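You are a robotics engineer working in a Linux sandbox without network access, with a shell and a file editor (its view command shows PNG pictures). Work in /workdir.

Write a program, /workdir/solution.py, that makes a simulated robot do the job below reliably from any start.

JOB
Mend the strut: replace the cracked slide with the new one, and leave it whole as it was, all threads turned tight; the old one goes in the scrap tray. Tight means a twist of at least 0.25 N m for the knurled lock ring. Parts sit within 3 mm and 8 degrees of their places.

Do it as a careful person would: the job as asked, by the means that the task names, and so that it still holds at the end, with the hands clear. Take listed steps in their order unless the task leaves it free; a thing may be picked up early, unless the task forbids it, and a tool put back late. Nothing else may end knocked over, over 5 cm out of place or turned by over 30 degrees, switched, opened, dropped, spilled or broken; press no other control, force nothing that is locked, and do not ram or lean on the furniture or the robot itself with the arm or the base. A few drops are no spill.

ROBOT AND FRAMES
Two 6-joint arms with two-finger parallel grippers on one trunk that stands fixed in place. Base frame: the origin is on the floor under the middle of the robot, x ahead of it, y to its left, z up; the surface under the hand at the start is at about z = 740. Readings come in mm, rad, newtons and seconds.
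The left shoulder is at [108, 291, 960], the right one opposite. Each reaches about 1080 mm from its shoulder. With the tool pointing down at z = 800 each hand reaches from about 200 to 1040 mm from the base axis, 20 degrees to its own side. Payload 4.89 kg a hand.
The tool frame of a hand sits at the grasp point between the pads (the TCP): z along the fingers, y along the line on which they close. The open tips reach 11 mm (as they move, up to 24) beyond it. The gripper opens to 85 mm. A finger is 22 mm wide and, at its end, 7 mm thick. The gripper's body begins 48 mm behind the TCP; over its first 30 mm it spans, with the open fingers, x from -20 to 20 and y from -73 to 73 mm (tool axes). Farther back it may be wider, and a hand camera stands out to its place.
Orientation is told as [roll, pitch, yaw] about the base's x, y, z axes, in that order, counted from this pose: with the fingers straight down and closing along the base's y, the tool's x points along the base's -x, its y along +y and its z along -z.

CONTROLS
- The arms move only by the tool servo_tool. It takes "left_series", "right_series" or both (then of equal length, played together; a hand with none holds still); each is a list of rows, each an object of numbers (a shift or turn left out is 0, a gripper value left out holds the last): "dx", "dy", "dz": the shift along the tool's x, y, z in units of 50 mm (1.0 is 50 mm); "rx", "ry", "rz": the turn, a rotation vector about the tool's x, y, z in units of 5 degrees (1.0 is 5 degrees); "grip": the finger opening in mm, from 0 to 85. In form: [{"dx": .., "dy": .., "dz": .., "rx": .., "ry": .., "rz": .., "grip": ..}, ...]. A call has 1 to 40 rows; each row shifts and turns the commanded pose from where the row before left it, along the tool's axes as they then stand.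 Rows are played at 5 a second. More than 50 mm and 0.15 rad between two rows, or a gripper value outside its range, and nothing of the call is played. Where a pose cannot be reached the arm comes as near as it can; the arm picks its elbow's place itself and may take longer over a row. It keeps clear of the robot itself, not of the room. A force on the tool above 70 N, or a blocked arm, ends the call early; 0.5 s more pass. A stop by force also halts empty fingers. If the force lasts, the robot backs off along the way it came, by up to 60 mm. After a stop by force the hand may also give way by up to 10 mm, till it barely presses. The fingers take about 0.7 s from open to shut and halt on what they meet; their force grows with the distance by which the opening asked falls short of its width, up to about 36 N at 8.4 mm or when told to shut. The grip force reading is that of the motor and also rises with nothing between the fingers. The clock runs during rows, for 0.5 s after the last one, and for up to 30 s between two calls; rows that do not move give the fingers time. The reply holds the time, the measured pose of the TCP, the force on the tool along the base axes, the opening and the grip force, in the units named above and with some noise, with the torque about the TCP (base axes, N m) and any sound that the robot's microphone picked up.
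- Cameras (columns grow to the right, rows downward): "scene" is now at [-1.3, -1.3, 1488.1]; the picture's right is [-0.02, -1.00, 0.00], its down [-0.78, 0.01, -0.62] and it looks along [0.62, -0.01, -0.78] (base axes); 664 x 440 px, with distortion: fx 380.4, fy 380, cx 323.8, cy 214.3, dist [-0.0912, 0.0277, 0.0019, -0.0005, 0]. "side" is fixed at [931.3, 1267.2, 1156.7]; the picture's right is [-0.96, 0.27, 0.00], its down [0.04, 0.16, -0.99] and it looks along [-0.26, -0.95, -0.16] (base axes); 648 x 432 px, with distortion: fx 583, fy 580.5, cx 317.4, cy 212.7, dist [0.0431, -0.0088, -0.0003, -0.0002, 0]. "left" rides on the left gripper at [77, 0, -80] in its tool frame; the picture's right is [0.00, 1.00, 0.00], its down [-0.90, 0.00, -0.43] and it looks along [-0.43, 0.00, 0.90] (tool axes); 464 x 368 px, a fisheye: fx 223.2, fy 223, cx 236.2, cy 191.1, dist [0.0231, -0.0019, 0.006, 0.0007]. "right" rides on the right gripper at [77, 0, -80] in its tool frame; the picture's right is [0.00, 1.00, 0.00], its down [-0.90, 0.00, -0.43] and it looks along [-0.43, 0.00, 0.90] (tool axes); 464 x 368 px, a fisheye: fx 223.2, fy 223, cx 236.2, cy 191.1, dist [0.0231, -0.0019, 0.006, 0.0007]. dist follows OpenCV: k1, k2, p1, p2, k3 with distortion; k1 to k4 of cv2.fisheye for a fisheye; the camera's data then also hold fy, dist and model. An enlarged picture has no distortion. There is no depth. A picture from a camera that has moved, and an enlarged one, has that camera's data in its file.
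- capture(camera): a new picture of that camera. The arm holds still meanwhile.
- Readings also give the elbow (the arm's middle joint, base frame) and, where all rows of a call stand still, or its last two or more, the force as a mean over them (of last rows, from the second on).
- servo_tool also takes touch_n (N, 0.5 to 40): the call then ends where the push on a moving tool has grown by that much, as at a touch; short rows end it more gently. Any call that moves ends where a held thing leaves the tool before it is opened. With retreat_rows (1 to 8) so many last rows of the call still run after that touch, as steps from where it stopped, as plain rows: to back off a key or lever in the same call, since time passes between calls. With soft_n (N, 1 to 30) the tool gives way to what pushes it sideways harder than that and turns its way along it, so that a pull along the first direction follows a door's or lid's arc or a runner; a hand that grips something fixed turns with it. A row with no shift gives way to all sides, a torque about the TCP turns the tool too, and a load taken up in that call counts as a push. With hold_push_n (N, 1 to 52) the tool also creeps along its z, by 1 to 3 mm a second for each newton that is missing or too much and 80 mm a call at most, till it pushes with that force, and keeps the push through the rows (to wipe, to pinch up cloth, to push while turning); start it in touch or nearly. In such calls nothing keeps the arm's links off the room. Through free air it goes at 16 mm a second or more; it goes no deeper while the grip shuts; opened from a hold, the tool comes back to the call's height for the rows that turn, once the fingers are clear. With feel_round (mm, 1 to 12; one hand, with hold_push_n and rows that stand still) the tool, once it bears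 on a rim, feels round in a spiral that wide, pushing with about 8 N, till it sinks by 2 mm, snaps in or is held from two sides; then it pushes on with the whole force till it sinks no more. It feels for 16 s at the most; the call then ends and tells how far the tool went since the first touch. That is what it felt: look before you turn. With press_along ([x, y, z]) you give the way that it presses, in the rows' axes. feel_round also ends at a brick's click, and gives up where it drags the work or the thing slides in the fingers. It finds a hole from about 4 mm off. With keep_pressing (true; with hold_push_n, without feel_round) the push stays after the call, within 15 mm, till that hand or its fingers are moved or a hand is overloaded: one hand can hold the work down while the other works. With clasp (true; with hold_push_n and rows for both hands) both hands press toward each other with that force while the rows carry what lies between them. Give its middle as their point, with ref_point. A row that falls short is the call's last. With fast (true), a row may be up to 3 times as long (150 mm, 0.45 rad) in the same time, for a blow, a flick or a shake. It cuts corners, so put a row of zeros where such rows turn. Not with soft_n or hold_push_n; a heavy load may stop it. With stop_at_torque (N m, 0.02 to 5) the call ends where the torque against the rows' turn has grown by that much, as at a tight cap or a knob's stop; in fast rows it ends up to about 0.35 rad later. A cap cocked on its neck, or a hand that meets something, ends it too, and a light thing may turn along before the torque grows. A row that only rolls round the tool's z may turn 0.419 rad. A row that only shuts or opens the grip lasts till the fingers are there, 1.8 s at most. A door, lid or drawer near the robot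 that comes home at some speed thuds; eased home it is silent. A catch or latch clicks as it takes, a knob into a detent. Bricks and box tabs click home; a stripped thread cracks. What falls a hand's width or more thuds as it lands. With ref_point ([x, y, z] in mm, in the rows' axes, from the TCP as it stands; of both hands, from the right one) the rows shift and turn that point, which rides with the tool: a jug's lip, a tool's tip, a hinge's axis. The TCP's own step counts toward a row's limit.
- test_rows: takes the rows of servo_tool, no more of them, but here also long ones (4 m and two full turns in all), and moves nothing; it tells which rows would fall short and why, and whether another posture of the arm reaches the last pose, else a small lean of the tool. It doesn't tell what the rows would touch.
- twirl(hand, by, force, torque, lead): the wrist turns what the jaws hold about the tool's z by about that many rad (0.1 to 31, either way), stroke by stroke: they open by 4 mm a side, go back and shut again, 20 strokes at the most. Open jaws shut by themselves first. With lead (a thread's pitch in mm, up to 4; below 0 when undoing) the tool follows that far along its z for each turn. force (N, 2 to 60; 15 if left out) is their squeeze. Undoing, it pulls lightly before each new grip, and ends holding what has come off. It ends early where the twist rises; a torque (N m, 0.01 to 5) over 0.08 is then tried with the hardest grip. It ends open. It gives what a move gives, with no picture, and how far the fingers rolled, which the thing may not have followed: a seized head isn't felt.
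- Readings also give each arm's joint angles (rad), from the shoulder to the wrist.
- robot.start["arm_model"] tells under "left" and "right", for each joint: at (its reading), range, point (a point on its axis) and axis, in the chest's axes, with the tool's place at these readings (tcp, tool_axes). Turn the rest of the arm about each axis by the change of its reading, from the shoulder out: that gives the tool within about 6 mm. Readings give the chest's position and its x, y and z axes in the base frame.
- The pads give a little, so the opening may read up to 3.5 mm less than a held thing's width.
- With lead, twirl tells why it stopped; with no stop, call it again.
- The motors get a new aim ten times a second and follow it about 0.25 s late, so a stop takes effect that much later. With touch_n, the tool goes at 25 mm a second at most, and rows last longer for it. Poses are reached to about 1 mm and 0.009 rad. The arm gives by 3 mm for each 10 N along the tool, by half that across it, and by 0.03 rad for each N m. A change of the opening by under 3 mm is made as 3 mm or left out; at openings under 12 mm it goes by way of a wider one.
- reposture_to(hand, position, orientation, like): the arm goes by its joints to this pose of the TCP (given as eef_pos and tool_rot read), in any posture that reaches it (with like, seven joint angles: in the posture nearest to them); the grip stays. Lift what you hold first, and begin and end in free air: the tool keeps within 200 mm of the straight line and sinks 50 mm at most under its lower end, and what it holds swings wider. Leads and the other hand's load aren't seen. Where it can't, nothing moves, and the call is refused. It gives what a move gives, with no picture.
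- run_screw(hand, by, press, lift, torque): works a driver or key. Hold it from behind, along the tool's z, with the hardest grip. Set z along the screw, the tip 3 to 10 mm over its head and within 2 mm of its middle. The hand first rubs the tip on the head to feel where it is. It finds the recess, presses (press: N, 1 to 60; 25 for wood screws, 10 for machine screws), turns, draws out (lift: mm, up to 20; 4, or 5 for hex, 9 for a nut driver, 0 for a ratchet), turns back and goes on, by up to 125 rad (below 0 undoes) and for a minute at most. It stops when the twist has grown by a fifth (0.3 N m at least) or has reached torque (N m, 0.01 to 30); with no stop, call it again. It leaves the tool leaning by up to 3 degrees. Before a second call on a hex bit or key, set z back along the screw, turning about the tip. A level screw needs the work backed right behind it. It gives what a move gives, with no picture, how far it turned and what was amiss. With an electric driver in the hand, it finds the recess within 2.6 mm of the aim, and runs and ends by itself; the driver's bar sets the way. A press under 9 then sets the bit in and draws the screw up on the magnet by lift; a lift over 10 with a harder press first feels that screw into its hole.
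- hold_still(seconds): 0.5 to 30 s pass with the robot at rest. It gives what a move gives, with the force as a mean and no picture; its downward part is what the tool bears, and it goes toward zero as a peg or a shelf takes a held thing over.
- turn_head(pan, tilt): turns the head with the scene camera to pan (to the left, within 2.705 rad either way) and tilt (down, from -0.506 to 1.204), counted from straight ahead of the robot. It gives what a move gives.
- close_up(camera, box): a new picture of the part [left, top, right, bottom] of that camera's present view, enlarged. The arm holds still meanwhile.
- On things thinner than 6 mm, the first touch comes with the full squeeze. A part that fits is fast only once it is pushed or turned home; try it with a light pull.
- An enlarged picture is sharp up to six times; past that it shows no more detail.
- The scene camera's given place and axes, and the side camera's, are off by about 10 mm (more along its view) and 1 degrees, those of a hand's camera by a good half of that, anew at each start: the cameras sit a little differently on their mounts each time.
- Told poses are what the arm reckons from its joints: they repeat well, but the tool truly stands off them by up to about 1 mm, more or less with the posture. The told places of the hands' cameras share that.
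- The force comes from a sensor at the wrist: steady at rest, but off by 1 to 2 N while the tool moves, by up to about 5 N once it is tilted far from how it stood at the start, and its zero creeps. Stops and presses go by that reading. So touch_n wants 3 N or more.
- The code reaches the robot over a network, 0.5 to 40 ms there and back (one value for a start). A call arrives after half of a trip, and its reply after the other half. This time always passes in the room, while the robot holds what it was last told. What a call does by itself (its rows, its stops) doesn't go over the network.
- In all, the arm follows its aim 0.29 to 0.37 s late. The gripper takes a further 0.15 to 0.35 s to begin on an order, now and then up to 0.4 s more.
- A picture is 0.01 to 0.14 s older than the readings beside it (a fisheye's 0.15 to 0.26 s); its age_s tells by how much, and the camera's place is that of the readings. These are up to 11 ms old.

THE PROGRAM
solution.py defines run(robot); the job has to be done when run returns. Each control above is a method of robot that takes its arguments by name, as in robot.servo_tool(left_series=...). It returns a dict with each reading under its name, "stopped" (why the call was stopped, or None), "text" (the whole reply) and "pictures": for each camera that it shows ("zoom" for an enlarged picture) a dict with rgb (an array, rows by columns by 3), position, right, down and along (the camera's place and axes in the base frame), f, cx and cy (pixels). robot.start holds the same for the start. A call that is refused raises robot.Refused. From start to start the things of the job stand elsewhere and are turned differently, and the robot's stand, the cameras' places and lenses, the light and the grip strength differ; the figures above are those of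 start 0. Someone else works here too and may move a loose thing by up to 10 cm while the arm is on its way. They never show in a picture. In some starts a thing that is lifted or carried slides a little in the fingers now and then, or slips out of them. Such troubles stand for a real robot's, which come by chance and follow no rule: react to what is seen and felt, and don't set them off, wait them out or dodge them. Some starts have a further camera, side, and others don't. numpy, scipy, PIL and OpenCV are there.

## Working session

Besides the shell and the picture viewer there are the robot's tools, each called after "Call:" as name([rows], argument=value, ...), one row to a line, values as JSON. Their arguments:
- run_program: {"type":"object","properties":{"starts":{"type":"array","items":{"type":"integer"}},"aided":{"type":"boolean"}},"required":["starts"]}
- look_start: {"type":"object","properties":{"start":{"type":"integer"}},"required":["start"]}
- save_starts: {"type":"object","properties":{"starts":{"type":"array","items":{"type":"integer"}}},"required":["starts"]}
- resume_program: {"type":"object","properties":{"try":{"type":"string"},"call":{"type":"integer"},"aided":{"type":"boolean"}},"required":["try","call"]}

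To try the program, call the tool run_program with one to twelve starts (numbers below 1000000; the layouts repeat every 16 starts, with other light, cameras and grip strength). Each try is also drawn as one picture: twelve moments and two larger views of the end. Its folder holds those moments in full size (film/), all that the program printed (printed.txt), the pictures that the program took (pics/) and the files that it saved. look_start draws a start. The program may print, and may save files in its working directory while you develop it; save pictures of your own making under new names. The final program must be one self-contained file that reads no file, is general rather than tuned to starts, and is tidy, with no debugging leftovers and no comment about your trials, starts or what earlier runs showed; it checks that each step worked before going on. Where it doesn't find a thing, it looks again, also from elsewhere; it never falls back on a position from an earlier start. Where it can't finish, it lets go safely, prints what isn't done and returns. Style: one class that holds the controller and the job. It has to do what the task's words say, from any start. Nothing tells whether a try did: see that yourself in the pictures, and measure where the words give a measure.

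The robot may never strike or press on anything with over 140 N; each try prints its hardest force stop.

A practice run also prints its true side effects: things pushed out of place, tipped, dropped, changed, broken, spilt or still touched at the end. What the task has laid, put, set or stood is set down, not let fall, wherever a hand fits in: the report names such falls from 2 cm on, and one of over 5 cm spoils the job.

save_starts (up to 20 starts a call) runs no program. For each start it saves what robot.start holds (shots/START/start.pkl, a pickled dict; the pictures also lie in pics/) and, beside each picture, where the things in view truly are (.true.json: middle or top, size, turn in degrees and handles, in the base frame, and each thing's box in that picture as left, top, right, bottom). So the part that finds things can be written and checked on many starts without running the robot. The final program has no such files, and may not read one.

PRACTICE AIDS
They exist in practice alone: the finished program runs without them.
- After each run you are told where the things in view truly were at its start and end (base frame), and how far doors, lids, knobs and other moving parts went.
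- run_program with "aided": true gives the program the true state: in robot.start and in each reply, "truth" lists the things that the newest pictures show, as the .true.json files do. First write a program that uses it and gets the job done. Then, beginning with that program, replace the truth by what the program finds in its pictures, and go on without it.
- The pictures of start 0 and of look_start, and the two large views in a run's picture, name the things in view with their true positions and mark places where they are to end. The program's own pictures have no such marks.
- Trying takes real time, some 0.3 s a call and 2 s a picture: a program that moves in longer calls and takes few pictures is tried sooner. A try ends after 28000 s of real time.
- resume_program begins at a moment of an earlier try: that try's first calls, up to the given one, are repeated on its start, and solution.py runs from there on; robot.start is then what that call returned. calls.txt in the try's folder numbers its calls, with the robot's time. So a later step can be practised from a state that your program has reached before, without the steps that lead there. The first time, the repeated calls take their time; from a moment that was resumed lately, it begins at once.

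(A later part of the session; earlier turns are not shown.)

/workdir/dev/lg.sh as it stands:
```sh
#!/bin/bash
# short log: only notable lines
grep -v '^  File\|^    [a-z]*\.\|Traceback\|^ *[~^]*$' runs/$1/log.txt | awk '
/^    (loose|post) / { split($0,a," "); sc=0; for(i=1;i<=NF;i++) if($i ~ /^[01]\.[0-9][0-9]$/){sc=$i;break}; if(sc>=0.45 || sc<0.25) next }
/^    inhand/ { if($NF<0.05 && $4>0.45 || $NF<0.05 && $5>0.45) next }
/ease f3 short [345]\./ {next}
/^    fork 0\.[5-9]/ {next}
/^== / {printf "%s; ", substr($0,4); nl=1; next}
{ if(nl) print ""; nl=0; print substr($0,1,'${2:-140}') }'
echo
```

Call:
run_program(starts=[1,4,5,6,7,8,10,11,13,15,17,18], aided=true)

```text
start 1: the program ran to its end; ended at 795 s after 426 calls; force stops 0; side effects: none; picture: runs/039_start1/film.png
truly, at the start (base frame, mm): new slide middle [1014.0, -188.0, 755.0], turned -25.0 degrees; brace tube middle [804.0, -195.0, 808.0], turned -180.0 degrees; brace pin middle [710.0, -184.0, 808.0], turned -180.0 degrees; spacer sleeve middle [680.0, -195.0, 833.0], turned -180.0 degrees; strap collar middle [670.0, -195.0, 851.0], turned -180.0 degrees; knurled lock ring middle [680.0, -195.0, 866.0], turned -180.0 degrees; eye cap middle [680.0, -195.0, 907.0], turned -180.0 degrees; cracked slide middle [694.0, -195.0, 807.0], turned -180.0 degrees; scrap tray top [386.0, -190.0, 744.0], turned -164.0 degrees; set screw box middle [390.0, -470.0, 762.0], turned 177.0 degrees; strut leaflet middle [713.0, -395.0, 873.0], turned 171.0 degrees; scrap tray middle [386.0, -190.0, 755.0], turned -164.0 degrees
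truly, at the end (base frame, mm): new slide middle [693.0, -196.0, 807.0], turned 178.0 degrees; brace tube middle [804.0, -196.0, 808.0], turned -180.0 degrees; brace pin middle [709.0, -185.0, 808.0], turned -179.0 degrees; spacer sleeve middle [680.0, -194.0, 833.0], turned -180.0 degrees; strap collar middle [670.0, -194.0, 851.0], turned -180.0 degrees; knurled lock ring middle [680.0, -195.0, 866.0], turned -113.0 degrees; eye cap middle [680.0, -195.0, 907.0], turned 180.0 degrees; cracked slide middle [387.0, -189.0, 759.0], turned 150.0 degrees; scrap tray top [386.0, -190.0, 744.0], turned -164.0 degrees; scrap tray middle [386.0, -190.0, 755.0], turned -164.0 degrees; set screw box middle [390.0, -470.0, 762.0], turned 177.0 degrees; strut leaflet middle [713.0, -395.0, 873.0], turned 171.0 degrees

start 4: the program ran to its end; ended at 916 s after 478 calls; force stops 0; side effects: none; picture: runs/039_start4/film.png
truly, at the start (base frame, mm): new slide middle [1088.0, -260.0, 755.0], turned 111.0 degrees; brace tube middle [754.0, -345.0, 808.0], turned -180.0 degrees; brace pin middle [660.0, -334.0, 808.0], turned -180.0 degrees; spacer sleeve middle [630.0, -345.0, 833.0], turned -180.0 degrees; strap collar middle [620.0, -345.0, 851.0], turned -180.0 degrees; knurled lock ring middle [630.0, -345.0, 866.0], turned -180.0 degrees; eye cap middle [630.0, -345.0, 907.0], turned -180.0 degrees; cracked slide middle [644.0, -345.0, 807.0], turned -180.0 degrees; scrap tray top [385.0, -308.0, 744.0], turned 150.0 degrees; strut leaflet middle [632.0, -560.0, 873.0], turned -177.0 degrees; scrap tray middle [385.0, -308.0, 755.0], turned 150.0 degrees; set screw box middle [340.0, -620.0, 762.0], turned 177.0 degrees
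truly, at the end (base frame, mm): new slide middle [643.0, -346.0, 807.0], turned 178.0 degrees; brace tube middle [754.0, -346.0, 808.0], turned -180.0 degrees; brace pin middle [659.0, -336.0, 808.0], turned -179.0 degrees; spacer sleeve middle [631.0, -345.0, 833.0], turned 180.0 degrees; strap collar middle [620.0, -345.0, 851.0], turned -180.0 degrees; knurled lock ring middle [630.0, -345.0, 866.0], turned -116.0 degrees; eye cap middle [630.0, -345.0, 907.0], turned 180.0 degrees; cracked slide middle [383.0, -305.0, 759.0], turned -180.0 degrees; scrap tray top [385.0, -308.0, 744.0], turned 150.0 degrees; scrap tray middle [385.0, -308.0, 755.0], turned 150.0 degrees; set screw box middle [340.0, -620.0, 762.0], turned 177.0 degrees; strut leaflet middle [632.0, -560.0, 873.0], turned -177.0 degrees

start 5: the program ran to its end; ended at 890 s after 472 calls; force stops 0; side effects: none; picture: runs/039_start5/film.png
truly, at the start (base frame, mm): new slide middle [1047.0, 408.0, 755.0], turned -136.0 degrees; brace tube middle [848.0, 218.0, 808.0], turned -135.0 degrees; brace pin middle [774.0, 159.0, 808.0], turned -135.0 degrees; spacer sleeve middle [760.0, 131.0, 833.0], turned -135.0 degrees; strap collar middle [753.0, 124.0, 851.0], turned -135.0 degrees; knurled lock ring middle [760.0, 131.0, 866.0], turned -135.0 degrees; eye cap middle [760.0, 131.0, 907.0], turned -135.0 degrees; cracked slide middle [770.0, 140.0, 807.0], turned -135.0 degrees; scrap tray top [622.0, -11.0, 744.0], turned -112.0 degrees; scrap tray middle [622.0, -11.0, 755.0], turned -112.0 degrees
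truly, at the end (base frame, mm): new slide middle [770.0, 139.0, 807.0], turned -137.0 degrees; brace tube middle [849.0, 218.0, 808.0], turned -135.0 degrees; brace pin middle [775.0, 159.0, 808.0], turned -135.0 degrees; spacer sleeve middle [760.0, 131.0, 833.0], turned -135.0 degrees; strap collar middle [753.0, 123.0, 851.0], turned -135.0 degrees; knurled lock ring middle [760.0, 131.0, 866.0], turned -34.0 degrees; eye cap middle [760.0, 131.0, 907.0], turned -135.0 degrees; cracked slide middle [622.0, -12.0, 759.0], turned -135.0 degrees; scrap tray top [622.0, -11.0, 744.0], turned -112.0 degrees; scrap tray middle [622.0, -11.0, 755.0], turned -112.0 degrees; set screw box middle [750.0, -269.0, 762.0], turned -138.0 degrees; strut leaflet middle [1002.0, 69.0, 873.0], turned -131.0 degrees

start 6: the program ran to its end; ended at 849 s after 440 calls; force stops 0; side effects: none; picture: runs/039_start6/film.png
truly, at the start (base frame, mm): new slide middle [773.0, 666.0, 755.0], turned -138.0 degrees; brace tube middle [777.0, 431.0, 808.0], turned -135.0 degrees; brace pin middle [703.0, 372.0, 808.0], turned -135.0 degrees; spacer sleeve middle [689.0, 343.0, 833.0], turned -135.0 degrees; strap collar middle [682.0, 336.0, 851.0], turned -135.0 degrees; knurled lock ring middle [689.0, 343.0, 866.0], turned -135.0 degrees; eye cap middle [689.0, 343.0, 907.0], turned -135.0 degrees; cracked slide middle [699.0, 353.0, 807.0], turned -135.0 degrees; scrap tray top [607.0, 189.0, 744.0], turned -145.0 degrees; set screw box middle [679.0, -57.0, 762.0], turned -138.0 degrees; scrap tray middle [607.0, 189.0, 755.0], turned -145.0 degrees
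truly, at the end (base frame, mm): new slide middle [699.0, 351.0, 807.0], turned -137.0 degrees; brace tube middle [778.0, 430.0, 808.0], turned -135.0 degrees; brace pin middle [704.0, 370.0, 808.0], turned -135.0 degrees; spacer sleeve middle [689.0, 343.0, 833.0], turned -135.0 degrees; strap collar middle [683.0, 336.0, 851.0], turned -135.0 degrees; knurled lock ring middle [689.0, 343.0, 866.0], turned -28.0 degrees; eye cap middle [689.0, 343.0, 907.0], turned -135.0 degrees; cracked slide middle [607.0, 189.0, 759.0], turned -135.0 degrees; scrap tray top [607.0, 189.0, 744.0], turned -145.0 degrees; scrap tray middle [607.0, 189.0, 755.0], turned -145.0 degrees; set screw box middle [679.0, -57.0, 762.0], turned -138.0 degrees; strut leaflet middle [945.0, 298.0, 873.0], turned -139.0 degrees

start 7: the program ran to its end; ended at 820 s after 430 calls; force stops 0; side effects: none; picture: runs/039_start7/film.png
truly, at the start (base frame, mm): new slide middle [1059.0, 521.0, 755.0], turned 177.0 degrees; brace tube middle [848.0, 289.0, 808.0], turned -135.0 degrees; brace pin middle [774.0, 230.0, 808.0], turned -135.0 degrees; spacer sleeve middle [760.0, 202.0, 833.0], turned -135.0 degrees; strap collar middle [753.0, 194.0, 851.0], turned -135.0 degrees; knurled lock ring middle [760.0, 202.0, 866.0], turned -135.0 degrees; eye cap middle [760.0, 202.0, 907.0], turned -135.0 degrees; cracked slide middle [770.0, 211.0, 807.0], turned -135.0 degrees; scrap tray top [585.0, 108.0, 744.0], turned -135.0 degrees; scrap tray middle [585.0, 108.0, 755.0], turned -135.0 degrees
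truly, at the end (base frame, mm): new slide middle [770.0, 210.0, 807.0], turned -137.0 degrees; brace tube middle [849.0, 289.0, 808.0], turned -134.0 degrees; brace pin middle [775.0, 229.0, 808.0], turned -134.0 degrees; spacer sleeve middle [761.0, 202.0, 833.0], turned -136.0 degrees; strap collar middle [753.0, 195.0, 851.0], turned -134.0 degrees; knurled lock ring middle [760.0, 202.0, 866.0], turned -37.0 degrees; eye cap middle [760.0, 202.0, 907.0], turned -135.0 degrees; cracked slide middle [584.0, 108.0, 759.0], turned -135.0 degrees; scrap tray top [585.0, 108.0, 744.0], turned -135.0 degrees; scrap tray middle [585.0, 108.0, 755.0], turned -135.0 degrees; set screw box middle [750.0, -198.0, 762.0], turned -138.0 degrees; strut leaflet middle [979.0, 128.0, 873.0], turned -127.0 degrees

start 8: the program ran to its end; ended at 793 s after 419 calls; force stops 0; side effects: none; picture: runs/039_start8/film.png
truly, at the start (base frame, mm): new slide middle [1052.0, -302.0, 755.0], turned 21.0 degrees; brace tube middle [854.0, -345.0, 808.0], turned -180.0 degrees; brace pin middle [760.0, -334.0, 808.0], turned -180.0 degrees; spacer sleeve middle [730.0, -345.0, 833.0], turned -180.0 degrees; strap collar middle [720.0, -345.0, 851.0], turned -180.0 degrees; knurled lock ring middle [730.0, -345.0, 866.0], turned -180.0 degrees; eye cap middle [730.0, -345.0, 907.0], turned -180.0 degrees; cracked slide middle [744.0, -345.0, 807.0], turned -180.0 degrees; scrap tray top [493.0, -437.0, 744.0], turned -140.0 degrees; scrap tray middle [493.0, -437.0, 755.0], turned -140.0 degrees; set screw box middle [440.0, -620.0, 762.0], turned 177.0 degrees
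truly, at the end (base frame, mm): new slide middle [744.0, -346.0, 807.0], turned 178.0 degrees; brace tube middle [854.0, -346.0, 808.0], turned -180.0 degrees; brace pin middle [760.0, -336.0, 808.0], turned -180.0 degrees; spacer sleeve middle [730.0, -344.0, 833.0], turned -179.0 degrees; strap collar middle [720.0, -344.0, 851.0], turned 180.0 degrees; knurled lock ring middle [730.0, -345.0, 866.0], turned -153.0 degrees; eye cap middle [730.0, -345.0, 907.0], turned 180.0 degrees; cracked slide middle [493.0, -437.0, 759.0], turned 180.0 degrees; scrap tray top [493.0, -437.0, 744.0], turned -140.0 degrees; scrap tray middle [493.0, -437.0, 755.0], turned -140.0 degrees; set screw box middle [440.0, -620.0, 762.0], turned 177.0 degrees; strut leaflet middle [849.0, -595.0, 873.0], turned -179.0 degrees

start 10: the program ran to its end; ended at 909 s after 465 calls; force stops 0; side effects: none; picture: runs/039_start10/film.png
truly, at the start (base frame, mm): new slide middle [943.0, -52.0, 755.0], turned -153.0 degrees; brace tube middle [804.0, -195.0, 808.0], turned -180.0 degrees; brace pin middle [710.0, -184.0, 808.0], turned -180.0 degrees; spacer sleeve middle [680.0, -195.0, 833.0], turned -180.0 degrees; strap collar middle [670.0, -195.0, 851.0], turned -180.0 degrees; knurled lock ring middle [680.0, -195.0, 866.0], turned -180.0 degrees; eye cap middle [680.0, -195.0, 907.0], turned -180.0 degrees; cracked slide middle [694.0, -195.0, 807.0], turned -180.0 degrees; scrap tray top [381.0, -78.0, 744.0], turned 161.0 degrees; strut leaflet middle [684.0, -398.0, 873.0], turned -176.0 degrees; set screw box middle [390.0, -470.0, 762.0], turned 177.0 degrees
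truly, at the end (base frame, mm): new slide middle [693.0, -196.0, 807.0], turned 178.0 degrees; brace tube middle [804.0, -196.0, 808.0], turned -180.0 degrees; brace pin middle [710.0, -186.0, 808.0], turned -179.0 degrees; spacer sleeve middle [681.0, -195.0, 833.0], turned -180.0 degrees; strap collar middle [670.0, -195.0, 851.0], turned 179.0 degrees; knurled lock ring middle [680.0, -195.0, 866.0], turned -152.0 degrees; eye cap middle [680.0, -195.0, 907.0], turned 0.0 degrees; cracked slide middle [379.0, -78.0, 759.0], turned 180.0 degrees; scrap tray top [381.0, -78.0, 744.0], turned 161.0 degrees; scrap tray middle [381.0, -78.0, 755.0], turned 161.0 degrees; set screw box middle [390.0, -470.0, 762.0], turned 177.0 degrees; strut leaflet middle [684.0, -398.0, 873.0], turned -176.0 degrees

start 11: the program ran to its end; ended at 1073 s after 553 calls; force stops 0; side effects: none; picture: runs/039_start11/film.png
truly, at the start (base frame, mm): new slide middle [751.0, -274.0, 755.0], turned 117.0 degrees; brace tube middle [804.0, -195.0, 808.0], turned -180.0 degrees; brace pin middle [710.0, -184.0, 808.0], turned -180.0 degrees; spacer sleeve middle [680.0, -195.0, 833.0], turned -180.0 degrees; strap collar middle [670.0, -195.0, 851.0], turned -180.0 degrees; knurled lock ring middle [680.0, -195.0, 866.0], turned -180.0 degrees; eye cap middle [680.0, -195.0, 907.0], turned -180.0 degrees; cracked slide middle [694.0, -195.0, 807.0], turned -180.0 degrees; scrap tray top [416.0, -183.0, 744.0], turned -158.0 degrees; set screw box middle [390.0, -470.0, 762.0], turned 177.0 degrees; strut leaflet middle [789.0, -435.0, 873.0], turned 179.0 degrees; scrap tray middle [416.0, -183.0, 755.0], turned -158.0 degrees
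truly, at the end (base frame, mm): new slide middle [694.0, -196.0, 807.0], turned 178.0 degrees; brace tube middle [804.0, -196.0, 808.0], turned -180.0 degrees; brace pin middle [710.0, -186.0, 808.0], turned -179.0 degrees; spacer sleeve middle [681.0, -195.0, 833.0], turned 180.0 degrees; strap collar middle [670.0, -195.0, 851.0], turned -180.0 degrees; knurled lock ring middle [680.0, -195.0, 866.0], turned 149.0 degrees; eye cap middle [680.0, -195.0, 907.0], turned 180.0 degrees; cracked slide middle [416.0, -184.0, 759.0], turned 180.0 degrees; scrap tray top [416.0, -183.0, 744.0], turned -158.0 degrees; scrap tray middle [416.0, -183.0, 755.0], turned -158.0 degrees; set screw box middle [390.0, -470.0, 762.0], turned 177.0 degrees; strut leaflet middle [789.0, -435.0, 873.0], turned 179.0 degrees

start 13: the program ran to its end; ended at 962 s after 515 calls; force stops 0; side effects: none; picture: runs/039_start13/film.png
truly, at the start (base frame, mm): new slide middle [1057.0, -206.0, 755.0], turned 110.0 degrees; brace tube middle [854.0, -245.0, 808.0], turned -180.0 degrees; brace pin middle [760.0, -234.0, 808.0], turned -180.0 degrees; spacer sleeve middle [730.0, -245.0, 833.0], turned -180.0 degrees; strap collar middle [720.0, -245.0, 851.0], turned -180.0 degrees; knurled lock ring middle [730.0, -245.0, 866.0], turned -180.0 degrees; eye cap middle [730.0, -245.0, 907.0], turned -180.0 degrees; cracked slide middle [744.0, -245.0, 807.0], turned -180.0 degrees; scrap tray top [456.0, -253.0, 744.0], turned 178.0 degrees; set screw box middle [440.0, -520.0, 762.0], turned 177.0 degrees; scrap tray middle [456.0, -253.0, 755.0], turned 178.0 degrees
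truly, at the end (base frame, mm): new slide middle [743.0, -246.0, 807.0], turned 178.0 degrees; brace tube middle [854.0, -246.0, 808.0], turned -180.0 degrees; brace pin middle [760.0, -236.0, 808.0], turned -179.0 degrees; spacer sleeve middle [731.0, -245.0, 833.0], turned 180.0 degrees; strap collar middle [720.0, -244.0, 851.0], turned -180.0 degrees; knurled lock ring middle [730.0, -245.0, 866.0], turned -149.0 degrees; eye cap middle [730.0, -245.0, 907.0], turned -179.0 degrees; cracked slide middle [457.0, -252.0, 759.0], turned -180.0 degrees; scrap tray top [456.0, -253.0, 744.0], turned 178.0 degrees; scrap tray middle [456.0, -253.0, 755.0], turned 178.0 degrees; set screw box middle [440.0, -520.0, 762.0], turned 177.0 degrees; strut leaflet middle [810.0, -451.0, 873.0], turned -168.0 degrees

start 15: the program ran to its end; ended at 847 s after 460 calls; force stops 0; side effects: none; picture: runs/039_start15/film.png
truly, at the start (base frame, mm): new slide middle [1014.0, 488.0, 755.0], turned -83.0 degrees; brace tube middle [777.0, 218.0, 808.0], turned -135.0 degrees; brace pin middle [703.0, 159.0, 808.0], turned -135.0 degrees; spacer sleeve middle [689.0, 131.0, 833.0], turned -135.0 degrees; strap collar middle [682.0, 124.0, 851.0], turned -135.0 degrees; knurled lock ring middle [689.0, 131.0, 866.0], turned -135.0 degrees; eye cap middle [689.0, 131.0, 907.0], turned -135.0 degrees; cracked slide middle [699.0, 140.0, 807.0], turned -135.0 degrees; scrap tray top [479.0, 95.0, 744.0], turned -137.0 degrees; scrap tray middle [479.0, 95.0, 755.0], turned -137.0 degrees
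truly, at the end (base frame, mm): new slide middle [699.0, 139.0, 807.0], turned -137.0 degrees; brace tube middle [778.0, 218.0, 808.0], turned -135.0 degrees; brace pin middle [704.0, 158.0, 808.0], turned -134.0 degrees; spacer sleeve middle [690.0, 131.0, 833.0], turned -140.0 degrees; strap collar middle [683.0, 124.0, 851.0], turned -135.0 degrees; knurled lock ring middle [689.0, 131.0, 866.0], turned 1.0 degrees; eye cap middle [689.0, 131.0, 907.0], turned -135.0 degrees; cracked slide middle [479.0, 95.0, 759.0], turned -135.0 degrees; scrap tray top [479.0, 95.0, 744.0], turned -137.0 degrees; scrap tray middle [479.0, 95.0, 755.0], turned -137.0 degrees; strut leaflet middle [866.0, -11.0, 873.0], turned -130.0 degrees; set screw box middle [679.0, -269.0, 762.0], turned -138.0 degrees

start 17: the program did not end by itself; ended at 523 s after 286 calls; force stops 0; side effects: none; picture: runs/039_start17/film.png
truly, at the start (base frame, mm): new slide middle [1014.0, -188.0, 755.0], turned -25.0 degrees; brace tube middle [804.0, -195.0, 808.0], turned -180.0 degrees; brace pin middle [710.0, -184.0, 808.0], turned -180.0 degrees; spacer sleeve middle [680.0, -195.0, 833.0], turned -180.0 degrees; strap collar middle [670.0, -195.0, 851.0], turned -180.0 degrees; knurled lock ring middle [680.0, -195.0, 866.0], turned -180.0 degrees; eye cap middle [680.0, -195.0, 907.0], turned -180.0 degrees; cracked slide middle [694.0, -195.0, 807.0], turned -180.0 degrees; scrap tray top [386.0, -190.0, 744.0], turned -164.0 degrees; set screw box middle [390.0, -470.0, 762.0], turned 177.0 degrees
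truly, at the end (base frame, mm): new slide middle [694.0, -195.0, 807.0], turned 178.0 degrees; brace tube middle [804.0, -195.0, 808.0], turned -179.0 degrees; brace pin middle [710.0, -185.0, 807.0], turned -179.0 degrees; spacer sleeve middle [560.0, -144.0, 751.0], turned -176.0 degrees; strap collar middle [791.0, -42.0, 747.0], turned -180.0 degrees; knurled lock ring middle [720.0, -42.0, 748.0], turned -144.0 degrees; eye cap middle [619.0, -34.0, 767.0], turned -180.0 degrees; cracked slide middle [387.0, -189.0, 759.0], turned 150.0 degrees; scrap tray top [386.0, -190.0, 744.0], turned -164.0 degrees; scrap tray middle [386.0, -190.0, 755.0], turned -164.0 degrees; strut leaflet middle [713.0, -395.0, 873.0], turned 171.0 degrees; set screw box middle [390.0, -470.0, 762.0], turned 177.0 degrees

start 18: the program ran to its end; ended at 885 s after 461 calls; force stops 0; side effects: none; picture: runs/039_start18/film.png
truly, at the start (base frame, mm): new slide middle [875.0, -104.0, 755.0], turned -95.0 degrees; brace tube middle [854.0, -245.0, 808.0], turned -180.0 degrees; brace pin middle [760.0, -234.0, 808.0], turned -180.0 degrees; spacer sleeve middle [730.0, -245.0, 833.0], turned -180.0 degrees; strap collar middle [720.0, -245.0, 851.0], turned -180.0 degrees; knurled lock ring middle [730.0, -245.0, 866.0], turned -180.0 degrees; eye cap middle [730.0, -245.0, 907.0], turned -180.0 degrees; cracked slide middle [744.0, -245.0, 807.0], turned -180.0 degrees; scrap tray top [428.0, -293.0, 744.0], turned -144.0 degrees; set screw box middle [440.0, -520.0, 762.0], turned 177.0 degrees; scrap tray middle [428.0, -293.0, 755.0], turned -144.0 degrees; strut leaflet middle [758.0, -428.0, 873.0], turned -179.0 degrees
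truly, at the end (base frame, mm): new slide middle [743.0, -246.0, 807.0], turned 178.0 degrees; brace tube middle [854.0, -246.0, 808.0], turned -180.0 degrees; brace pin middle [759.0, -234.0, 808.0], turned -179.0 degrees; spacer sleeve middle [730.0, -244.0, 833.0], turned -180.0 degrees; strap collar middle [720.0, -244.0, 851.0], turned 180.0 degrees; knurled lock ring middle [730.0, -245.0, 866.0], turned -150.0 degrees; eye cap middle [730.0, -245.0, 907.0], turned 180.0 degrees; cracked slide middle [428.0, -292.0, 759.0], turned -180.0 degrees; scrap tray top [428.0, -293.0, 744.0], turned -144.0 degrees; scrap tray middle [428.0, -293.0, 755.0], turned -144.0 degrees; set screw box middle [440.0, -520.0, 762.0], turned 177.0 degrees; strut leaflet middle [758.0, -428.0, 873.0], turned -179.0 degrees
```

```bash
cd /workdir; tail -12 runs/039_start17/log.txt | cut -c1-200; cat runs/039_start17/printed.txt | tail; tail -3 runs/039_start17/calls.txt; ls -la runs/039_start17/; grep -n "cap" runs/039_start10/log.txt | cut -c1-170; free -m
```

```text
== 468s install pin
    loose pin 0.69 [-28.6  91.1   7.7] [-0.1 -0.2  0.1] err [1.1 0.4 0.1] -0 tilt 90
    inhand pin kept 0.68 [-0.1 -0.1  0.  -0.5 -0.4  0.1] slid 0.70 [-1.1 -0.1  1.3 -0.3 -0.9  0. ] d 0.01
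    fork 0.68 [-0.6  1.7 51.7] [ 0.   0.1 -0. ]
    loose pin 0.65 [29.9 -1.2 67. ] [ 0.8 -0.9 -1.9] err [ 0.4  0.2 -0.9] -0 tilt 94
    seated pin 0.66 [29.7 -1.2 67.8] [ 0.4 -0.1 -4. ] err [ 0.3  0.1 -0.5] -1 tilt 94
== 498s install spacer
    loose spacer 0.41 [-91.  100.7   0.2] [-0.   0.5 -0.4] err [29.8 50.5 -0.5] -4 tilt 0
    last 0.41 0.00
    loose spacer 0.68 [-120.4   51.3    1.3] [-90.   -0.6   0.5] err [0.2 1.1 0.6] -94 tilt 0
    loose spacer 0.68 [-120.4   51.3    1.3] [90.   0.6 -0.5] err [0.2 1.1 0.6] 86 tilt 0
    loose spacer 0.24 [-134.5   55.4   13.6] [76.7 -0.2 89.8] err [-3.1  2.5  1.9] 73 tilt 0
284 518.7 s close_up
285 522.9 s servo_tool
286 522.9 s close_up
total 43968
drwxr-xr-x  4 agent agent     4096 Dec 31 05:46 .
drwxr-xr-x 74 agent agent     4096 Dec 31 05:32 ..
-rw-r--r--  1 agent agent     6286 Jan  1  1970 calls.txt
drwxr-xr-x  2 agent agent     4096 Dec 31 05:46 film
-rw-r--r--  1 agent agent  1723355 Jan  1  1970 film.png
-rw-r--r--  1 agent agent     5226 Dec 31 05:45 log.txt
drwxr-xr-x  2 agent agent     4096 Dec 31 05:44 pics
-rw-r--r--  1 agent agent        0 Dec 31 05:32 printed.txt
-rw-r--r--  1 agent agent    92292 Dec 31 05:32 solution.py
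-rw-r--r--  1 agent agent  8064751 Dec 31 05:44 states.pkl
-rw-r--r--  1 agent agent 35106013 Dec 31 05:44 views.pkl
7:== 66s remove cap
8:    post cap 0.71 [  0.4   0.  140.1] [-0.3  0.3 -0. ] err [ 1.1 -0.4 -0.6] -0 tilt 0
10:    inhand cap kept 0.69 [ 0.1 -0.7 -0.2 -0.1 -0.3 -0. ] slid 0.71 [ 0.3 -0.7 -0.5 -0.1 -1.  -0.1] d 0.02
87:== 784s install cap
88:    loose cap 0.00 [-50.3 150.   -0. ] [13.7 -0.  -0. ] err [106.2 -40.6  -0.8] 15 tilt 0
90:    loose cap 0.73 [-155.8  189.7    0.5] [-0.5  0.   0.1] err [ 0.7 -0.9 -0.3] 1 tilt 0
91:    loose cap 0.74 [-155.8  189.7    0.5] [179.5  -0.   -0.1] err [ 0.7 -0.9 -0.3] -179 tilt 0
92:    loose cap 0.18 [-161.   203.5   14.9] [16.7  0.1 91.1] err [  3.3 -13.  -13.4] 18 tilt 0
93:    loose cap 0.18 [-170.5  188.    14.7] [95.6  0.  90.5] err [ 12.8  -0.1 -13.3] 97 tilt 0
94:    loose cap 0.17 [-161.6  203.3   14.5] [19.  30.2 90.7] err [  3.6 -12.9 -13.5] 20 tilt 0
95:    loose cap 0.18 [-170.5  188.2   14.5] [95.6 29.8 90.4] err [ 12.9   0.1 -13.4] 97 tilt 0
96:    loose cap 0.17 [-160.5  203.7   15.4] [ 13.5 -30.   91.7] err [  2.7 -13.1 -13.1] 15 tilt 0
97:    loose cap 0.16 [-170.1  185.7   15. ] [100.9 -29.9  90.3] err [ 12.9   0.2 -12.9] 102 tilt 0
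98:    loose cap 0.17 [-160.6  203.7   15.3] [16.9 59.9 92.8] err [  2.7 -13.1 -13.1] 18 tilt 0
99:    loose cap 0.16 [-169.9  185.2   15. ] [103.8  60.3  90.8] err [ 12.8   0.7 -13. ] 105 tilt 0
100:    loose cap 0.18 [-161.6  203.3   14.6] [ 17.8 -59.8  91. ] err [  3.6 -12.9 -13.5] 19 tilt 0
101:    loose cap 0.17 [-170.6  187.7   14.9] [ 97.1 -59.2  91.1] err [ 12.7   0.8 -13.2] 98 tilt 0
102:    loose cap 0.19 [-161.   203.5   14.9] [ 110.    88.9 -176.8] err [  3.3 -13.  -13.4] 111 tilt 0
103:    loose cap 0.18 [-170.5  187.6   15. ] [-165.5   89.5 -170.5] err [ 12.9  -0.7 -13. ] -162 tilt 0
104:    loose cap 0.70 [-155.7  189.8    0.8] [178.6  -0.4   0.2] err [ 1.  -0.8  0.1] 180 tilt 0
105:    inhand cap kept 0.66 [-1.  -0.7 -0.2  0.   0.  -0.1] slid 0.68 [-1.5 -0.8  0.2  0.1 -0.2 -0.1] d 0.02
108:    post cap 0.70 [ -0.1  -0.2 141.7] [-0.2 -0.   0. ] err [ 0.5 -0.7  0.1] 180 tilt 0
111:    post cap 0.79 [ -0.    0.1 140.3] [ 0.3  0.  -0.2] err [ 0.6 -0.3 -0.4] -180 tilt 0
               total        used        free      shared  buff/cache   available
Mem:            3984         386        3016          13         814        3598
Swap:              0           0           0
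```

```bash
cd /workdir && cat dev/s.sh; N=14 dev/s.sh 039_start1 039_start4 039_start5 039_start6 039_start7 039_start8 039_start10 039_start11 039_start13 039_start15 039_start18 2>&1 | cut -c1-175
```

```text
#!/bin/bash
cd /workdir; for r in "$@"; do echo "#### $r"; dev/lg.sh $r ${W:-125} | sed 's/\[ */[/g; s/  */ /g' | grep -v "inhand.*d -\?0.0\|heard: pop\|f11 short 9\|torque grew\|^ seated.* 0\.[5-9]\|heard: snap\|^$" | awk '{ if ($0==p) n++; else { if(n) print " (x" n+1 ")"; n=0; print }; p=$0 }' | sed 's/install/+/g; s/remove/-/g' | head -${N:-45}; done
#### 039_start1
 loose new slide 0.43 [346.2 1.5 -0.3] [161.5 -0.2 -0.3] err [-1.1 0.2 -0.2] 6 tilt 0
65s - cap; 
102s - ring; 
173.9 ease f11 short 2.1: p [2.1 -1.9 154.7] [149.9 -0.2 -0.2] F [5.2 -4.3 -3.8] Mz -0.03 w 36.5 
196s - collar; 229s - spacer; 261s - pin; 
289s - tube; 
314.2 ease f3 short 10.0: p [98.6 91.4 33.7] [-0. 19. 0.] F [-1.2 0.4 1.1] Mz 0.03 w 21.7 
323.4 ease f3 short 8.9: p [98.2 91.4 32.7] [-0.2 19. -0.3] F [-0.7 0.1 0.9] Mz 0.01 w 21.7 
329s scrap old slide; 372s + new slide; 
420s + tube; 
463s + pin; 
493s + spacer; 530s + collar; 566s + ring; 
 twirl True the twist at the wrist rose to the torque asked for
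709s + cap; 
#### 039_start4
52s - cap; 
90s - ring; 
186s - collar; 222s - spacer; 255s - pin; 
283s - tube; 
301.8 play LOST : p [97.3 91.9 63.8] [-0.1 16.1 -0.3] F [-0.2 0.3 0.3] Mz 0.04 w 0.0 heard: thud | stopped in row 6 (righ
tube: the tube has left the fingers
301.8 RECOVER held tube: p [97.3 91.9 63.8] [-0.1 16.1 -0.3] F [-0.2 0.3 0.3] Mz 0.04 w 0.0 heard: thud | stopped in row 
 loose tube 0.37 [194. 113. 17.4] [176.5 2.9 3.6] err [-0.7 0.7 -0.8] -180 tilt 127
322s scrap old slide; 370s + new slide; 
 inhand new slide kept 0.55 [-0.6 0.4 0.3 0. -0. -0.1] slid 0.64 [-1.3 0.6 1.3 0. -0.2 -0.1] d 0.10
445s + tube; 
575.8 ease f3 short 7.4: p [96. 2.4 88.1] [-2.9 14.4 -13. ] F [-0.6 0.4 1.4] Mz 0.07 w 22.0 
585s + pin; 
608.5 ease f7 short 23.0: p [29.2 55. 90. ] [-89.9 -14.8 -0.3] F [0. 0. 1.3] Mz 0.04 w 14.8 
#### 039_start5
61s - cap; 
100s - ring; 
160.1 ease f11 short 10.2: p [-0.7 -0.1 147.5] [62.4 0.2 -0.2] F [-2.8 2.1 -0.5] Mz -0.02 w 36.0 
 inhand ring kept 0.44 [1. -0.8 0.8 -0. 0.2 -0. ] slid 0.60 [-0.7 -1. 2.8 -0. -0.3 0. ] d 0.16
198s - collar; 
 inhand collar kept 0.50 [0.2 -0.8 -0.3 -0. -0.3 -0.1] slid 0.64 [0.7 -0.9 -0.8 -0. -3.4 -0.1] d 0.14
234s - spacer; 268s - pin; 
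297s - tube; 
330s scrap old slide; 377s + new slide; 449s + tube; 
493s + pin; 
517.6 ease f7 short 23.3: p [30.8 55.2 89.4] [-90. -15.2 -0.1] F [-0.6 0.4 -0.6] Mz 0.03 w 14.7 
522.1 ease f10 short 8.4: p [30.5 40.4 89.8] [-90.3 -14.9 0.2] F [-1.7 0.7 0.6] Mz -0.02 w 14.7 
530s + spacer; 
556.6 ease f8 short 8.5: p [0.1 0.2 195.2] [0.1 -0.1 -0. ] F [1.4 -0.1 -1. ] Mz 0.0 w 28.3 
#### 039_start6
 loose new slide 0.27 [274.3 180.6 19.9] [-2.2 5.4 95. ] err [0.6 -5.8 2.8] 1 tilt 0
61s - cap; 
99s - ring; 
176.7 ease f12 short 1.6: p [-0.7 -0.6 169.1] [78.3 -0.2 0.3] F [-3.2 -2.1 -2.8] Mz 0.0 w 36.0 
198s - collar; 233s - spacer; 266s - pin; 
296s - tube; 
328s scrap old slide; 374s + new slide; 414s + tube; 
449.5 ease f3 short 9.2: p [98.2 -3.6 87.4] [4.5 15.1 15.6] F [-2.2 0.9 0.5] Mz 0.02 w 22.0 
 seated tube 0.49 [29.2 1.1 68.3] [0.7 -0.1 0.3] err [-1.3 1.4 -6.2] 2 tilt 4
tube: the tube does not sit right
457.6 RECOVER held None: p [97.7 -62. 146.9] [3.9 16.2 15.8] F [-2.6 1.1 0.8] Mz -0.07 w 35.6 
462s + tube; 
 seated tube 0.47 [30.3 1. 68.3] [0.7 -0.2 -0. ] err [-0.2 1.2 -6.2] 2 tilt 4
508s + pin; 
#### 039_start7
 loose new slide 0.43 [427.5 25.1 -0.2] [-67.1 0.6 -0.1] err [-3.9 -1.7 -0.4] -19 tilt 0
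61s - cap; 
100s - ring; 
197s - collar; 232s - spacer; 265s - pin; 
294s - tube; 
326s scrap old slide; 372s + new slide; 442s + tube; 
478.3 ease f3 short 6.1: p [93.1 -4.5 84.8] [2.4 8.5 15.7] F [0.5 -0.9 0.5] Mz 0.03 w 22.1 
487s + pin; 
518s + spacer; 557s + collar; 600s + ring; 
 twirl True the twist at the wrist rose to the torque asked for
737s + cap; 
768.9 ease f3 short 2.6: p [1. -0.3 168.1] [-0.1 0. -0. ] F [0.4 -1.6 1.5] Mz 0.01 w 30.3 
cpu 45.033997247 t 819.8
#### 039_start8
 loose new slide 0.41 [334.2 47.6 -0.5] [18.3 0.4 0.2] err [24.8 10.8 -0.8] 177 tilt 0
60s - cap; 
98s - ring; 
170.0 ease f11 short 1.8: p [1.3 -0.9 155.1] [136.3 -0. -0.2] F [4.1 -2.3 -2.6] Mz -0.02 w 36.0 
193s - collar; 228s - spacer; 261s - pin; 
289s - tube; 
321s scrap old slide; 366s + new slide; 
410s + tube; 
444.3 ease f3 short 7.4: p [97. -5.1 86.8] [4.1 17.1 15. ] F [-0.2 -0.4 1.1] Mz 0.01 w 22.0 
453s + pin; 
476.9 ease f7 short 18.2: p [31.1 49.3 88.9] [-90. -15.2 0.1] F [-1.2 0.9 0.4] Mz 0.04 w 14.8 
485s + spacer; 
512.2 ease f8 short 8.2: p [0.9 0. 195. ] [-0.1 -0.2 -0.4] F [-0.3 0.2 -0.3] Mz -0.03 w 28.8 
517.1 ease f6 short 43.9: p [0.5 0.3 166.8] [-0.2 -0.3 -0.1] F [-2.5 -2.6 0.2] Mz -0.02 w 28.8 
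#### 039_start10
66s - cap; 
105s - ring; 
180.2 ease f11 short 2.3: p [-1.3 0.9 154.7] [150. 0.1 -0. ] F [-2.6 2.4 -2.6] Mz -0.02 w 36.0 
181.7 ease f12 short 1.8: p [-1.5 1. 168.8] [150. 0.1 -0. ] F [-3.6 3.4 -3. ] Mz -0.02 w 36.0 
204s - collar; 240s - spacer; 273s - pin; 
302s - tube; 
328.4 ease f3 short 8.0: p [98.3 92.6 32.3] [-0.6 18.5 -0.3] F [0.3 -0.1 -0.6] Mz -0.02 w 22.1 
344s scrap old slide; 
379.1 ease f3 short 8.8: p [-274.4 117.8 38.8] [-0.2 25.4 -0.3] F [0.1 -0.4 1.8] Mz -0.03 w 19.2 
 inhand old slide kept 0.62 [-0. -0.6 0.3 -0.1 -0.2 -0. ] slid 0.78 [-0.2 -0.7 -0. -0.1 -5.2 -0.2] d 0.15
400s + new slide; 
469.2 ease f3 short 6.3: p [39.1 0.3 85.1] [-0.1 24.8 -0.2] F [0.6 -0.3 0.8] Mz -0.09 w 19.2 
472.3 ease f5 short 4.5: p [38.8 0.2 83.3] [-0.3 24.9 -0.1] F [0.8 -0.3 1.6] Mz -0.04 w 19.2 
478s + tube; 
#### 039_start11
 loose new slide 0.42 [64.1 -67.3 0.5] [-82.4 -0.2 -0.9] err [-5.8 -2. 0.1] -20 tilt 0
65s - cap; 
 inhand cap kept 0.42 [-1.7 -0.1 -0.7 -0. 0.1 -0.1] slid 0.68 [0. -0.2 -4. 0. -0.8 -0.1] d 0.26
106s - ring; 
187.6 play LOST : p [-85.9 -0.3 67.8] [0.1 0.1 0. ] F [0.7 0.2 0.6] Mz 0.02 w 0.0 heard: thud | stopped in row 9 (right h
ring: the ring has left the fingers
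187.6 RECOVER held ring: p [-85.9 -0.3 67.8] [0.1 0.1 0. ] F [0.7 0.2 0.6] Mz 0.02 w 0.0 heard: thud | stopped in row 9 (
209s - collar; 247s - spacer; 280s - pin; 
309s - tube; 
326.6 play LOST : p [96.6 -3.4 123.3] [3.6 14. 13.4] F [0.6 1. -1.8] Mz 0.07 w 0.0 stopped in row 9 (right hand): th
tube: the tube has left the fingers
326.6 RECOVER held tube: p [96.6 -3.4 123.3] [3.6 14. 13.4] F [0.6 1. -1.8] Mz 0.07 w 0.0 stopped in row 9 (right ha
 loose tube 0.30 [-22.2 20. 25.6] [-5.6 1.3 -1.7] err [-54.5 7.6 -53.9] -5 tilt 59
 loose tube 0.30 [148.9 -4.5 20. ] [172.4 -2.7 5.9] err [-69.9 4.6 -52.9] 173 tilt 59
#### 039_start13
 loose new slide 0.44 [322.8 51.7 -0.4] [-90.3 0. -0.5] err [-4. -0. -0.8] -20 tilt 0
52s - cap; 
92s - ring; 
191s - collar; 226s - spacer; 260s - pin; 
289s - tube; 
322s scrap old slide; 369s + new slide; 
385.5 ease f6 short 16.0: p [315.7 40. 47.4] [-4. -36. 0.4] F [-1.7 2. 0.6] Mz -0.19 w 75.6 
new slide: something is in the way at the new slide
385.5 RECOVER held None: p [315.7 40. 47.4] [-4. -36. 0.4] F [-1.7 2. 0.6] Mz -0.19 w 75.6 
390s + new slide; 
 loose new slide 0.44 [299.8 107.7 -0.9] [-90.1 -0.1 -0.5] err [-4. -0.1 -1.3] -19 tilt 0
440.3 play fell short: p [163.3 148.4 46.6] [-0.2 -24.5 -0.3] F [-1. 1.1 -0.3] Mz -0.09 w 60.8 the right forearm leant
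441.4 ease f6 short 7.5: p [163.4 148.5 46.6] [-0.2 -24.5 -0.3] F [-1.1 1.1 -0.3] Mz -0.1 w 60.8 the right forearm lean
443.1 play fell short: p [159.5 150.6 65.6] [0.5 -23.5 -0.3] F [-1. 1. -0.5] Mz -0.1 w 60.8 the right forearm leant 
#### 039_start15
 loose new slide 0.42 [474.1 13. -0.7] [-25.7 0.4 0.4] err [4.3 -16.2 -1.2] -78 tilt 0
60s - cap; 
98s - ring; 
157.0 ease f11 short 10.0: p [0.4 -0.6 147.7] [60.6 -0.1 -0.1] F [3.5 1.9 -1.1] Mz -0.03 w 36.5 
193s - collar; 226s - spacer; 258s - pin; 
286s - tube; 
317s scrap old slide; 361s + new slide; 
new slide: the fingers have missed the new slide
377.7 RECOVER held None: p [479.7 26.1 35.2] [-38. -11.9 -0. ] F [-0. 0.7 0.4] Mz 0.01 w 0.0 
382s + new slide; 
 inhand new slide kept 0.60 [-0.2 -1. 0.4 0.1 -0.1 -0.1] slid 0.70 [-1.1 -1.5 1.5 0.1 -0.3 -0.3] d 0.10
474s + tube; 
508.1 ease f3 short 2.5: p [96.4 -4.7 83.9] [4.2 15.8 14.6] F [0.1 0.8 -1.6] Mz 0.07 w 22.0 
516s + pin; 
#### 039_start18
52s - cap; 
91s - ring; 
164.7 ease f11 short 2.0: p [0.9 -0.9 154.9] [144.9 0.2 0.1] F [2.4 -3.1 -2.6] Mz 0.0 w 37.2 
166.2 ease f12 short 2.2: p [0.8 -0.5 168.3] [144.9 0.2 0.1] F [0.1 -2.5 -2.1] Mz -0.01 w 37.2 
188s - collar; 225s - spacer; 260s - pin; 
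289s - tube; 
318.9 ease f3 short 7.5: p [-136.1 118.3 32.7] [-89.8 18.1 0.2] F [0. -0.6 -2.5] Mz -0.01 w 22.0 
334s scrap old slide; 
382s + new slide; 455s + tube; 
532.3 ease f3 short 8.3: p [96.5 -5.2 87.6] [5.4 17.7 17. ] F [0.2 -1.2 -1.6] Mz -0.24 w 22.0 
540s + pin; 
572s + spacer; 612s + collar; 654s + ring; 
 twirl True the twist at the wrist rose to the torque asked for
801s + cap; 
```

```bash
cd /workdir && awk '/install new slide/{p=1} /install tube/{p=0} p' runs/039_start13/log.txt | cut -c1-260 | head -40; grep -c . runs/039_start13/printed.txt; cat runs/039_start13/printed.txt; grep -l "leant" runs/*/log.txt
```

```text
== 369s install new slide
    loose new slide 0.68 [322.1  51.7   0.3] [-69.8   0.4   0. ] err [ 0.   0.7 -0.3] 0 tilt 0
385.5   ease f6 short 16.0: p [315.7  40.   47.4] [ -4.  -36.    0.4] F [-1.7  2.   0.6] Mz -0.19 w 75.6 
new slide: something is in the way at the new slide
385.5   RECOVER held None: p [315.7  40.   47.4] [ -4.  -36.    0.4] F [-1.7  2.   0.6] Mz -0.19 w 75.6 
== 390s install new slide
    loose new slide 0.03 [320.5  49.2   0.3] [-65.6   0.3  -0. ] err [ 22.3 -57.5  -0.3] 5 tilt 0
    loose new slide 0.71 [300.  107.8  -1. ] [-70.8   0.1  -0.2] err [ 0.7  0.7 -1.5] 0 tilt 0
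    loose new slide 0.44 [299.8 107.7  -0.9] [-90.1  -0.1  -0.5] err [-4.  -0.1 -1.3] -19 tilt 0
    loose new slide 0.22 [311.9 111.5  17.2] [-70.8   4.2  89.7] err [-1.6 -0.4  0.9] 0 tilt 0
    loose new slide 0.19 [301.   75.1  16.4] [109.5   9.4  90.2] err [ 6.7 -1.3 -1.3] -179 tilt 0
    loose new slide 0.20 [285.7  99.8  15.9] [-61.2   9.8 -91.2] err [ 1.5  1.2 -2.2] 10 tilt 0
    loose new slide 0.16 [283.4 108.9  16.4] [-92.3   9.1 -90.9] err [-6.   0.7 -1.5] -21 tilt 0
    loose new slide 0.74 [299.7 107.8  -0.3] [-70.8   0.5  -0.2] err [ 0.4  0.7 -0.8] 0 tilt 0
    inhand new slide kept 0.75 [-0.2  0.9 -0.2 -0.   0.1  0.1] slid 0.78 [-0.3  1.1 -0.1  0.   0.2  0.1] d 0.03
440.3   play fell short: p [163.3 148.4  46.6] [ -0.2 -24.5  -0.3] F [-1.   1.1 -0.3] Mz -0.09 w 60.8 the right forearm leant on something, up to 36 N | hardest press of base, trunk or arm so far: 35 N
441.4   ease f6 short 7.5: p [163.4 148.5  46.6] [ -0.2 -24.5  -0.3] F [-1.1  1.1 -0.3] Mz -0.1 w 60.8 the right forearm leant on something, up to 35 N | hardest press of base, trunk or arm so far: 35 N
443.1   play fell short: p [159.5 150.6  65.6] [  0.5 -23.5  -0.3] F [-1.   1.  -0.5] Mz -0.1 w 60.8 the right forearm leant on something, up to 34 N | hardest press of base, trunk or arm so far: 35 N
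    inhand new slide kept 0.74 [-0.1  0.9  0.1  0.   0.1  0. ] slid 0.78 [-0.3  1.2  0.2  0.1  0.1  0. ] d 0.04
447.9   play fell short: p [164.5 149.9  47.7] [ -0.2 -24.8  -0.3] F [-0.9  1.  -0.1] Mz -0.09 w 60.8 the right forearm leant on something, up to 34 N | hardest press of base, trunk or arm so far: 35 N
449.0   ease f6 short 8.6: p [164.5 149.9  47.7] [ -0.2 -24.9  -0.3] F [-0.9  1.  -0.2] Mz -0.1 w 60.8 the right forearm leant on something, up to 34 N | hardest press of base, trunk or arm so far: 35 N
450.7   play fell short: p [159.3 149.1  64.8] [ -0.2 -23.5  -0.4] F [-0.9  1.2 -0.4] Mz -0.11 w 60.8 the right forearm leant on something, up to 34 N | hardest press of base, trunk or arm so far: 35 N
    inhand new slide kept 0.78 [0.6 0.7 0.1 0.  0.  0.1] slid 0.78 [ 0.7  0.8 -0.   0.   0.   0.1] d 0.01
460.6   ease f3 short 3.8: p [204.6 175.1  33.2] [-44.9 -24.   -0.1] F [-0.8  1.5  1.3] Mz -0.04 w 60.8 hardest press of base, trunk or arm so far: 35 N
    loose new slide 0.74 [220.3 179.8   0.4] [-134.7    0.     0.2] err [ 0.7 -0.  -0.1] 0 tilt 0
    inhand new slide kept 0.78 [ 0.4  1.  -0.1  0.   0.1 -0.1] slid 0.79 [ 0.5  1.1 -0.2  0.   0.2 -0.2] d 0.02
502.3   ease f3 short 4.3: p [39.2 -0.2 82.1] [-0.3 24.9 -0.4] F [ 0.9 -0.3  1.4] Mz 0.01 w 19.2 hardest press of base, trunk or arm so far: 35 N
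    post new slide 0.68 [ 0.4  0.6 52.1] [0.2 0.1 0.1] err [ 0.4  0.3 -0.5] 0 tilt 0
0
runs/039_start13/log.txt
```

```bash
cd /workdir && awk '/remove tube/{p=1} /install new slide/{p=0} p' runs/039_start11/log.txt | cut -c1-150 | head -60
```

```text
== 309s remove tube
    loose tube 0.58 [28.  -0.2 68.7] [ 0.   0.3 -0.2] err [-2.8 -0.4 -0.2] -0 tilt 0
    seated tube 0.64 [30.4 -0.1 68.3] [-0.1 -0.1 -0.1] err [-0.4 -0.5  0.1] -0 tilt 0
326.6   play LOST : p [ 96.6  -3.4 123.3] [ 3.6 14.  13.4] F [ 0.6  1.  -1.8] Mz 0.07 w 0.0 stopped in row 9 (right hand): the held thing left the too
tube: the tube has left the fingers
326.6   RECOVER held tube: p [ 96.6  -3.4 123.3] [ 3.6 14.  13.4] F [ 0.6  1.  -1.8] Mz 0.07 w 0.0 stopped in row 9 (right hand): the held thing left 
    loose tube 0.30 [-22.2  20.   25.6] [-5.6  1.3 -1.7] err [-54.5   7.6 -53.9] -5 tilt 59
    loose tube 0.30 [148.9  -4.5  20. ] [172.4  -2.7   5.9] err [-69.9   4.6 -52.9] 173 tilt 59
    loose tube 0.00 [ 345.5 -232.3   14.6] [-44.5   1.  -90. ] err [ 286.8 -301.5  -64.5] -44 tilt 59
    loose tube 0.00 [ 509.8 -337.6   14.5] [135.5   1.  -90. ] err [ 316.9 -275.   -64.5] 136 tilt 59
    loose tube 0.17 [-354.3   84.2   10. ] [-67.2  -0.6 -50.1] err [-443.7   -5.7  -66.4] -66 tilt 59
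    loose tube 0.11 [-283.   -82.3   14.4] [114.5   0.9 -50. ] err [-447.8   -0.1  -64.4] 115 tilt 59
    loose tube 0.00 [ 302.8 -314.    14.6] [ -8.   1. -90.] err [ 270.1 -330.4  -64.5] -7 tilt 59
    loose tube 0.00 [ 497.5 -300.9   14.5] [172.   1. -90.] err [ 278.6 -291.2  -64.5] 173 tilt 59
    loose tube 0.00 [-429.7 -329.    14.6] [ -8.   1. -90.] err [-462.4 -345.4  -64.5] -7 tilt 59
    loose tube 0.00 [-235.  -315.9   14.5] [172.   1. -90.] err [-453.9 -306.2  -64.5] 173 tilt 59
    loose tube 0.58 [30.9  5.1 84.5] [ -1.1  -0.1 -61.8] err [-0.9 -0.1  7.2] -0 tilt 59
    loose tube 0.64 [30.7  5.2 85.3] [ -1.3   4.3 -60.6] err [-1.4 -0.3  0.8] -0 tilt 59
    loose tube 0.59 [30.9  5.2 84.5] [ -1.2  -0.1 -60.6] err [-1.  -0.1  7.1] -0 tilt 59
    seated tube 0.34 [30.5 -0.4 68.2] [ 0.4 -0.4  0.8] err [-1.3 -3.  -8.6] 1 tilt 59
== 392s remove tube
    loose tube 0.65 [30.8  5.2 85.5] [ -1.7   4.3 -59.7] err [-1.3 -0.8  1.1] -1 tilt 59
    seated tube 0.13 [30.3 -0.2 68. ] [-0.  -0.  -0.2] err [-1.5 -3.5 -9.5] 1 tilt 59
    inhand tube kept 0.68 [-0.1 -0.2  0.2  0.6 -1.  -0.1] slid 0.73 [-0.  -0.3  1.7  0.2 -0.1 -0.1] d 0.05
422.1   ease f3 short 4.9: p [121.1  92.6  31.5] [-0.2  1.3  0.3] F [ 0.1  1.  -0.2] Mz 0.02 w 22.0 
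438.4   ease f3 short 2.0: p [100.4  96.6  47.6] [89.8  0.2  0. ] F [0.9 0.6 1.2] Mz 0.02 w 0.0 
    loose tube 0.57 [30.7 82.2 15. ] [  0.6   1.  -13.7] err [-1.  -0.1 -0.1] -0 tilt 15
    loose tube 0.59 [30.8 82.1 13.8] [  0.4   0.4 -14.5] err [-0.8 -0.6 -0.3] -1 tilt 15
    inhand tube kept 0.79 [ 0.9 -0.2  0.5  0.6 -1.1  0. ] slid 0.78 [ 0.6 -0.1  1.3  0.6 -1.   0. ] d -0.00
483.2   ease f3 short 3.5: p [98.4 92.5 28.1] [-0.4 16.1 -0.2] F [-0.3  0.7 -0.3] Mz 0.06 w 22.0 
== 488s scrap old slide
    post old slide 0.66 [-0.1 -0.3 51.9] [0.8 0.1 0.1] err [-0.2 -0.2 -0.6] 1 tilt 0
503.7   play LOST : p [ 39.1   0.2 121. ] [ 0.8 25.2  0.1] F [-0.6  1.5 -2.2] Mz 0.1 w 0.0 stopped in row 9 (right hand): the held thing left the tool
old slide: the old slide has left the fingers
503.7   RECOVER held old slide: p [ 39.1   0.2 121. ] [ 0.8 25.2  0.1] F [-0.6  1.5 -2.2] Mz 0.1 w 0.0 stopped in row 9 (right hand): the held thing l
    post old slide 0.75 [-0.6 -0.2 52.1] [ 0.4  0.  -0.1] err [-0.7 -1.1 -0.3] -1 tilt 0
== 515s scrap old slide
    post old slide 0.67 [-0.1 -0.2 52. ] [1.3 0.1 0.1] err [-0.1 -1.  -0.5] 0 tilt 0
    inhand old slide kept 0.79 [ 0.5 -0.  -0.1 -0.1  0.  -0.1] slid 0.79 [ 0.6 -0.  -0.3 -0.1 -0.1 -0.1] d 0.00
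552.8   ease f3 short 4.2: p [-238.4   10.2   34.4] [-0.2 25.   0. ] F [-0.7  1.2 -1.7] Mz 0.09 w 19.2 
    loose old slide 0.72 [-277.5   10.2    4.9] [-0.3  0.3  0.2] err [-0.5 -0.5  0.4] -0 tilt 0
```

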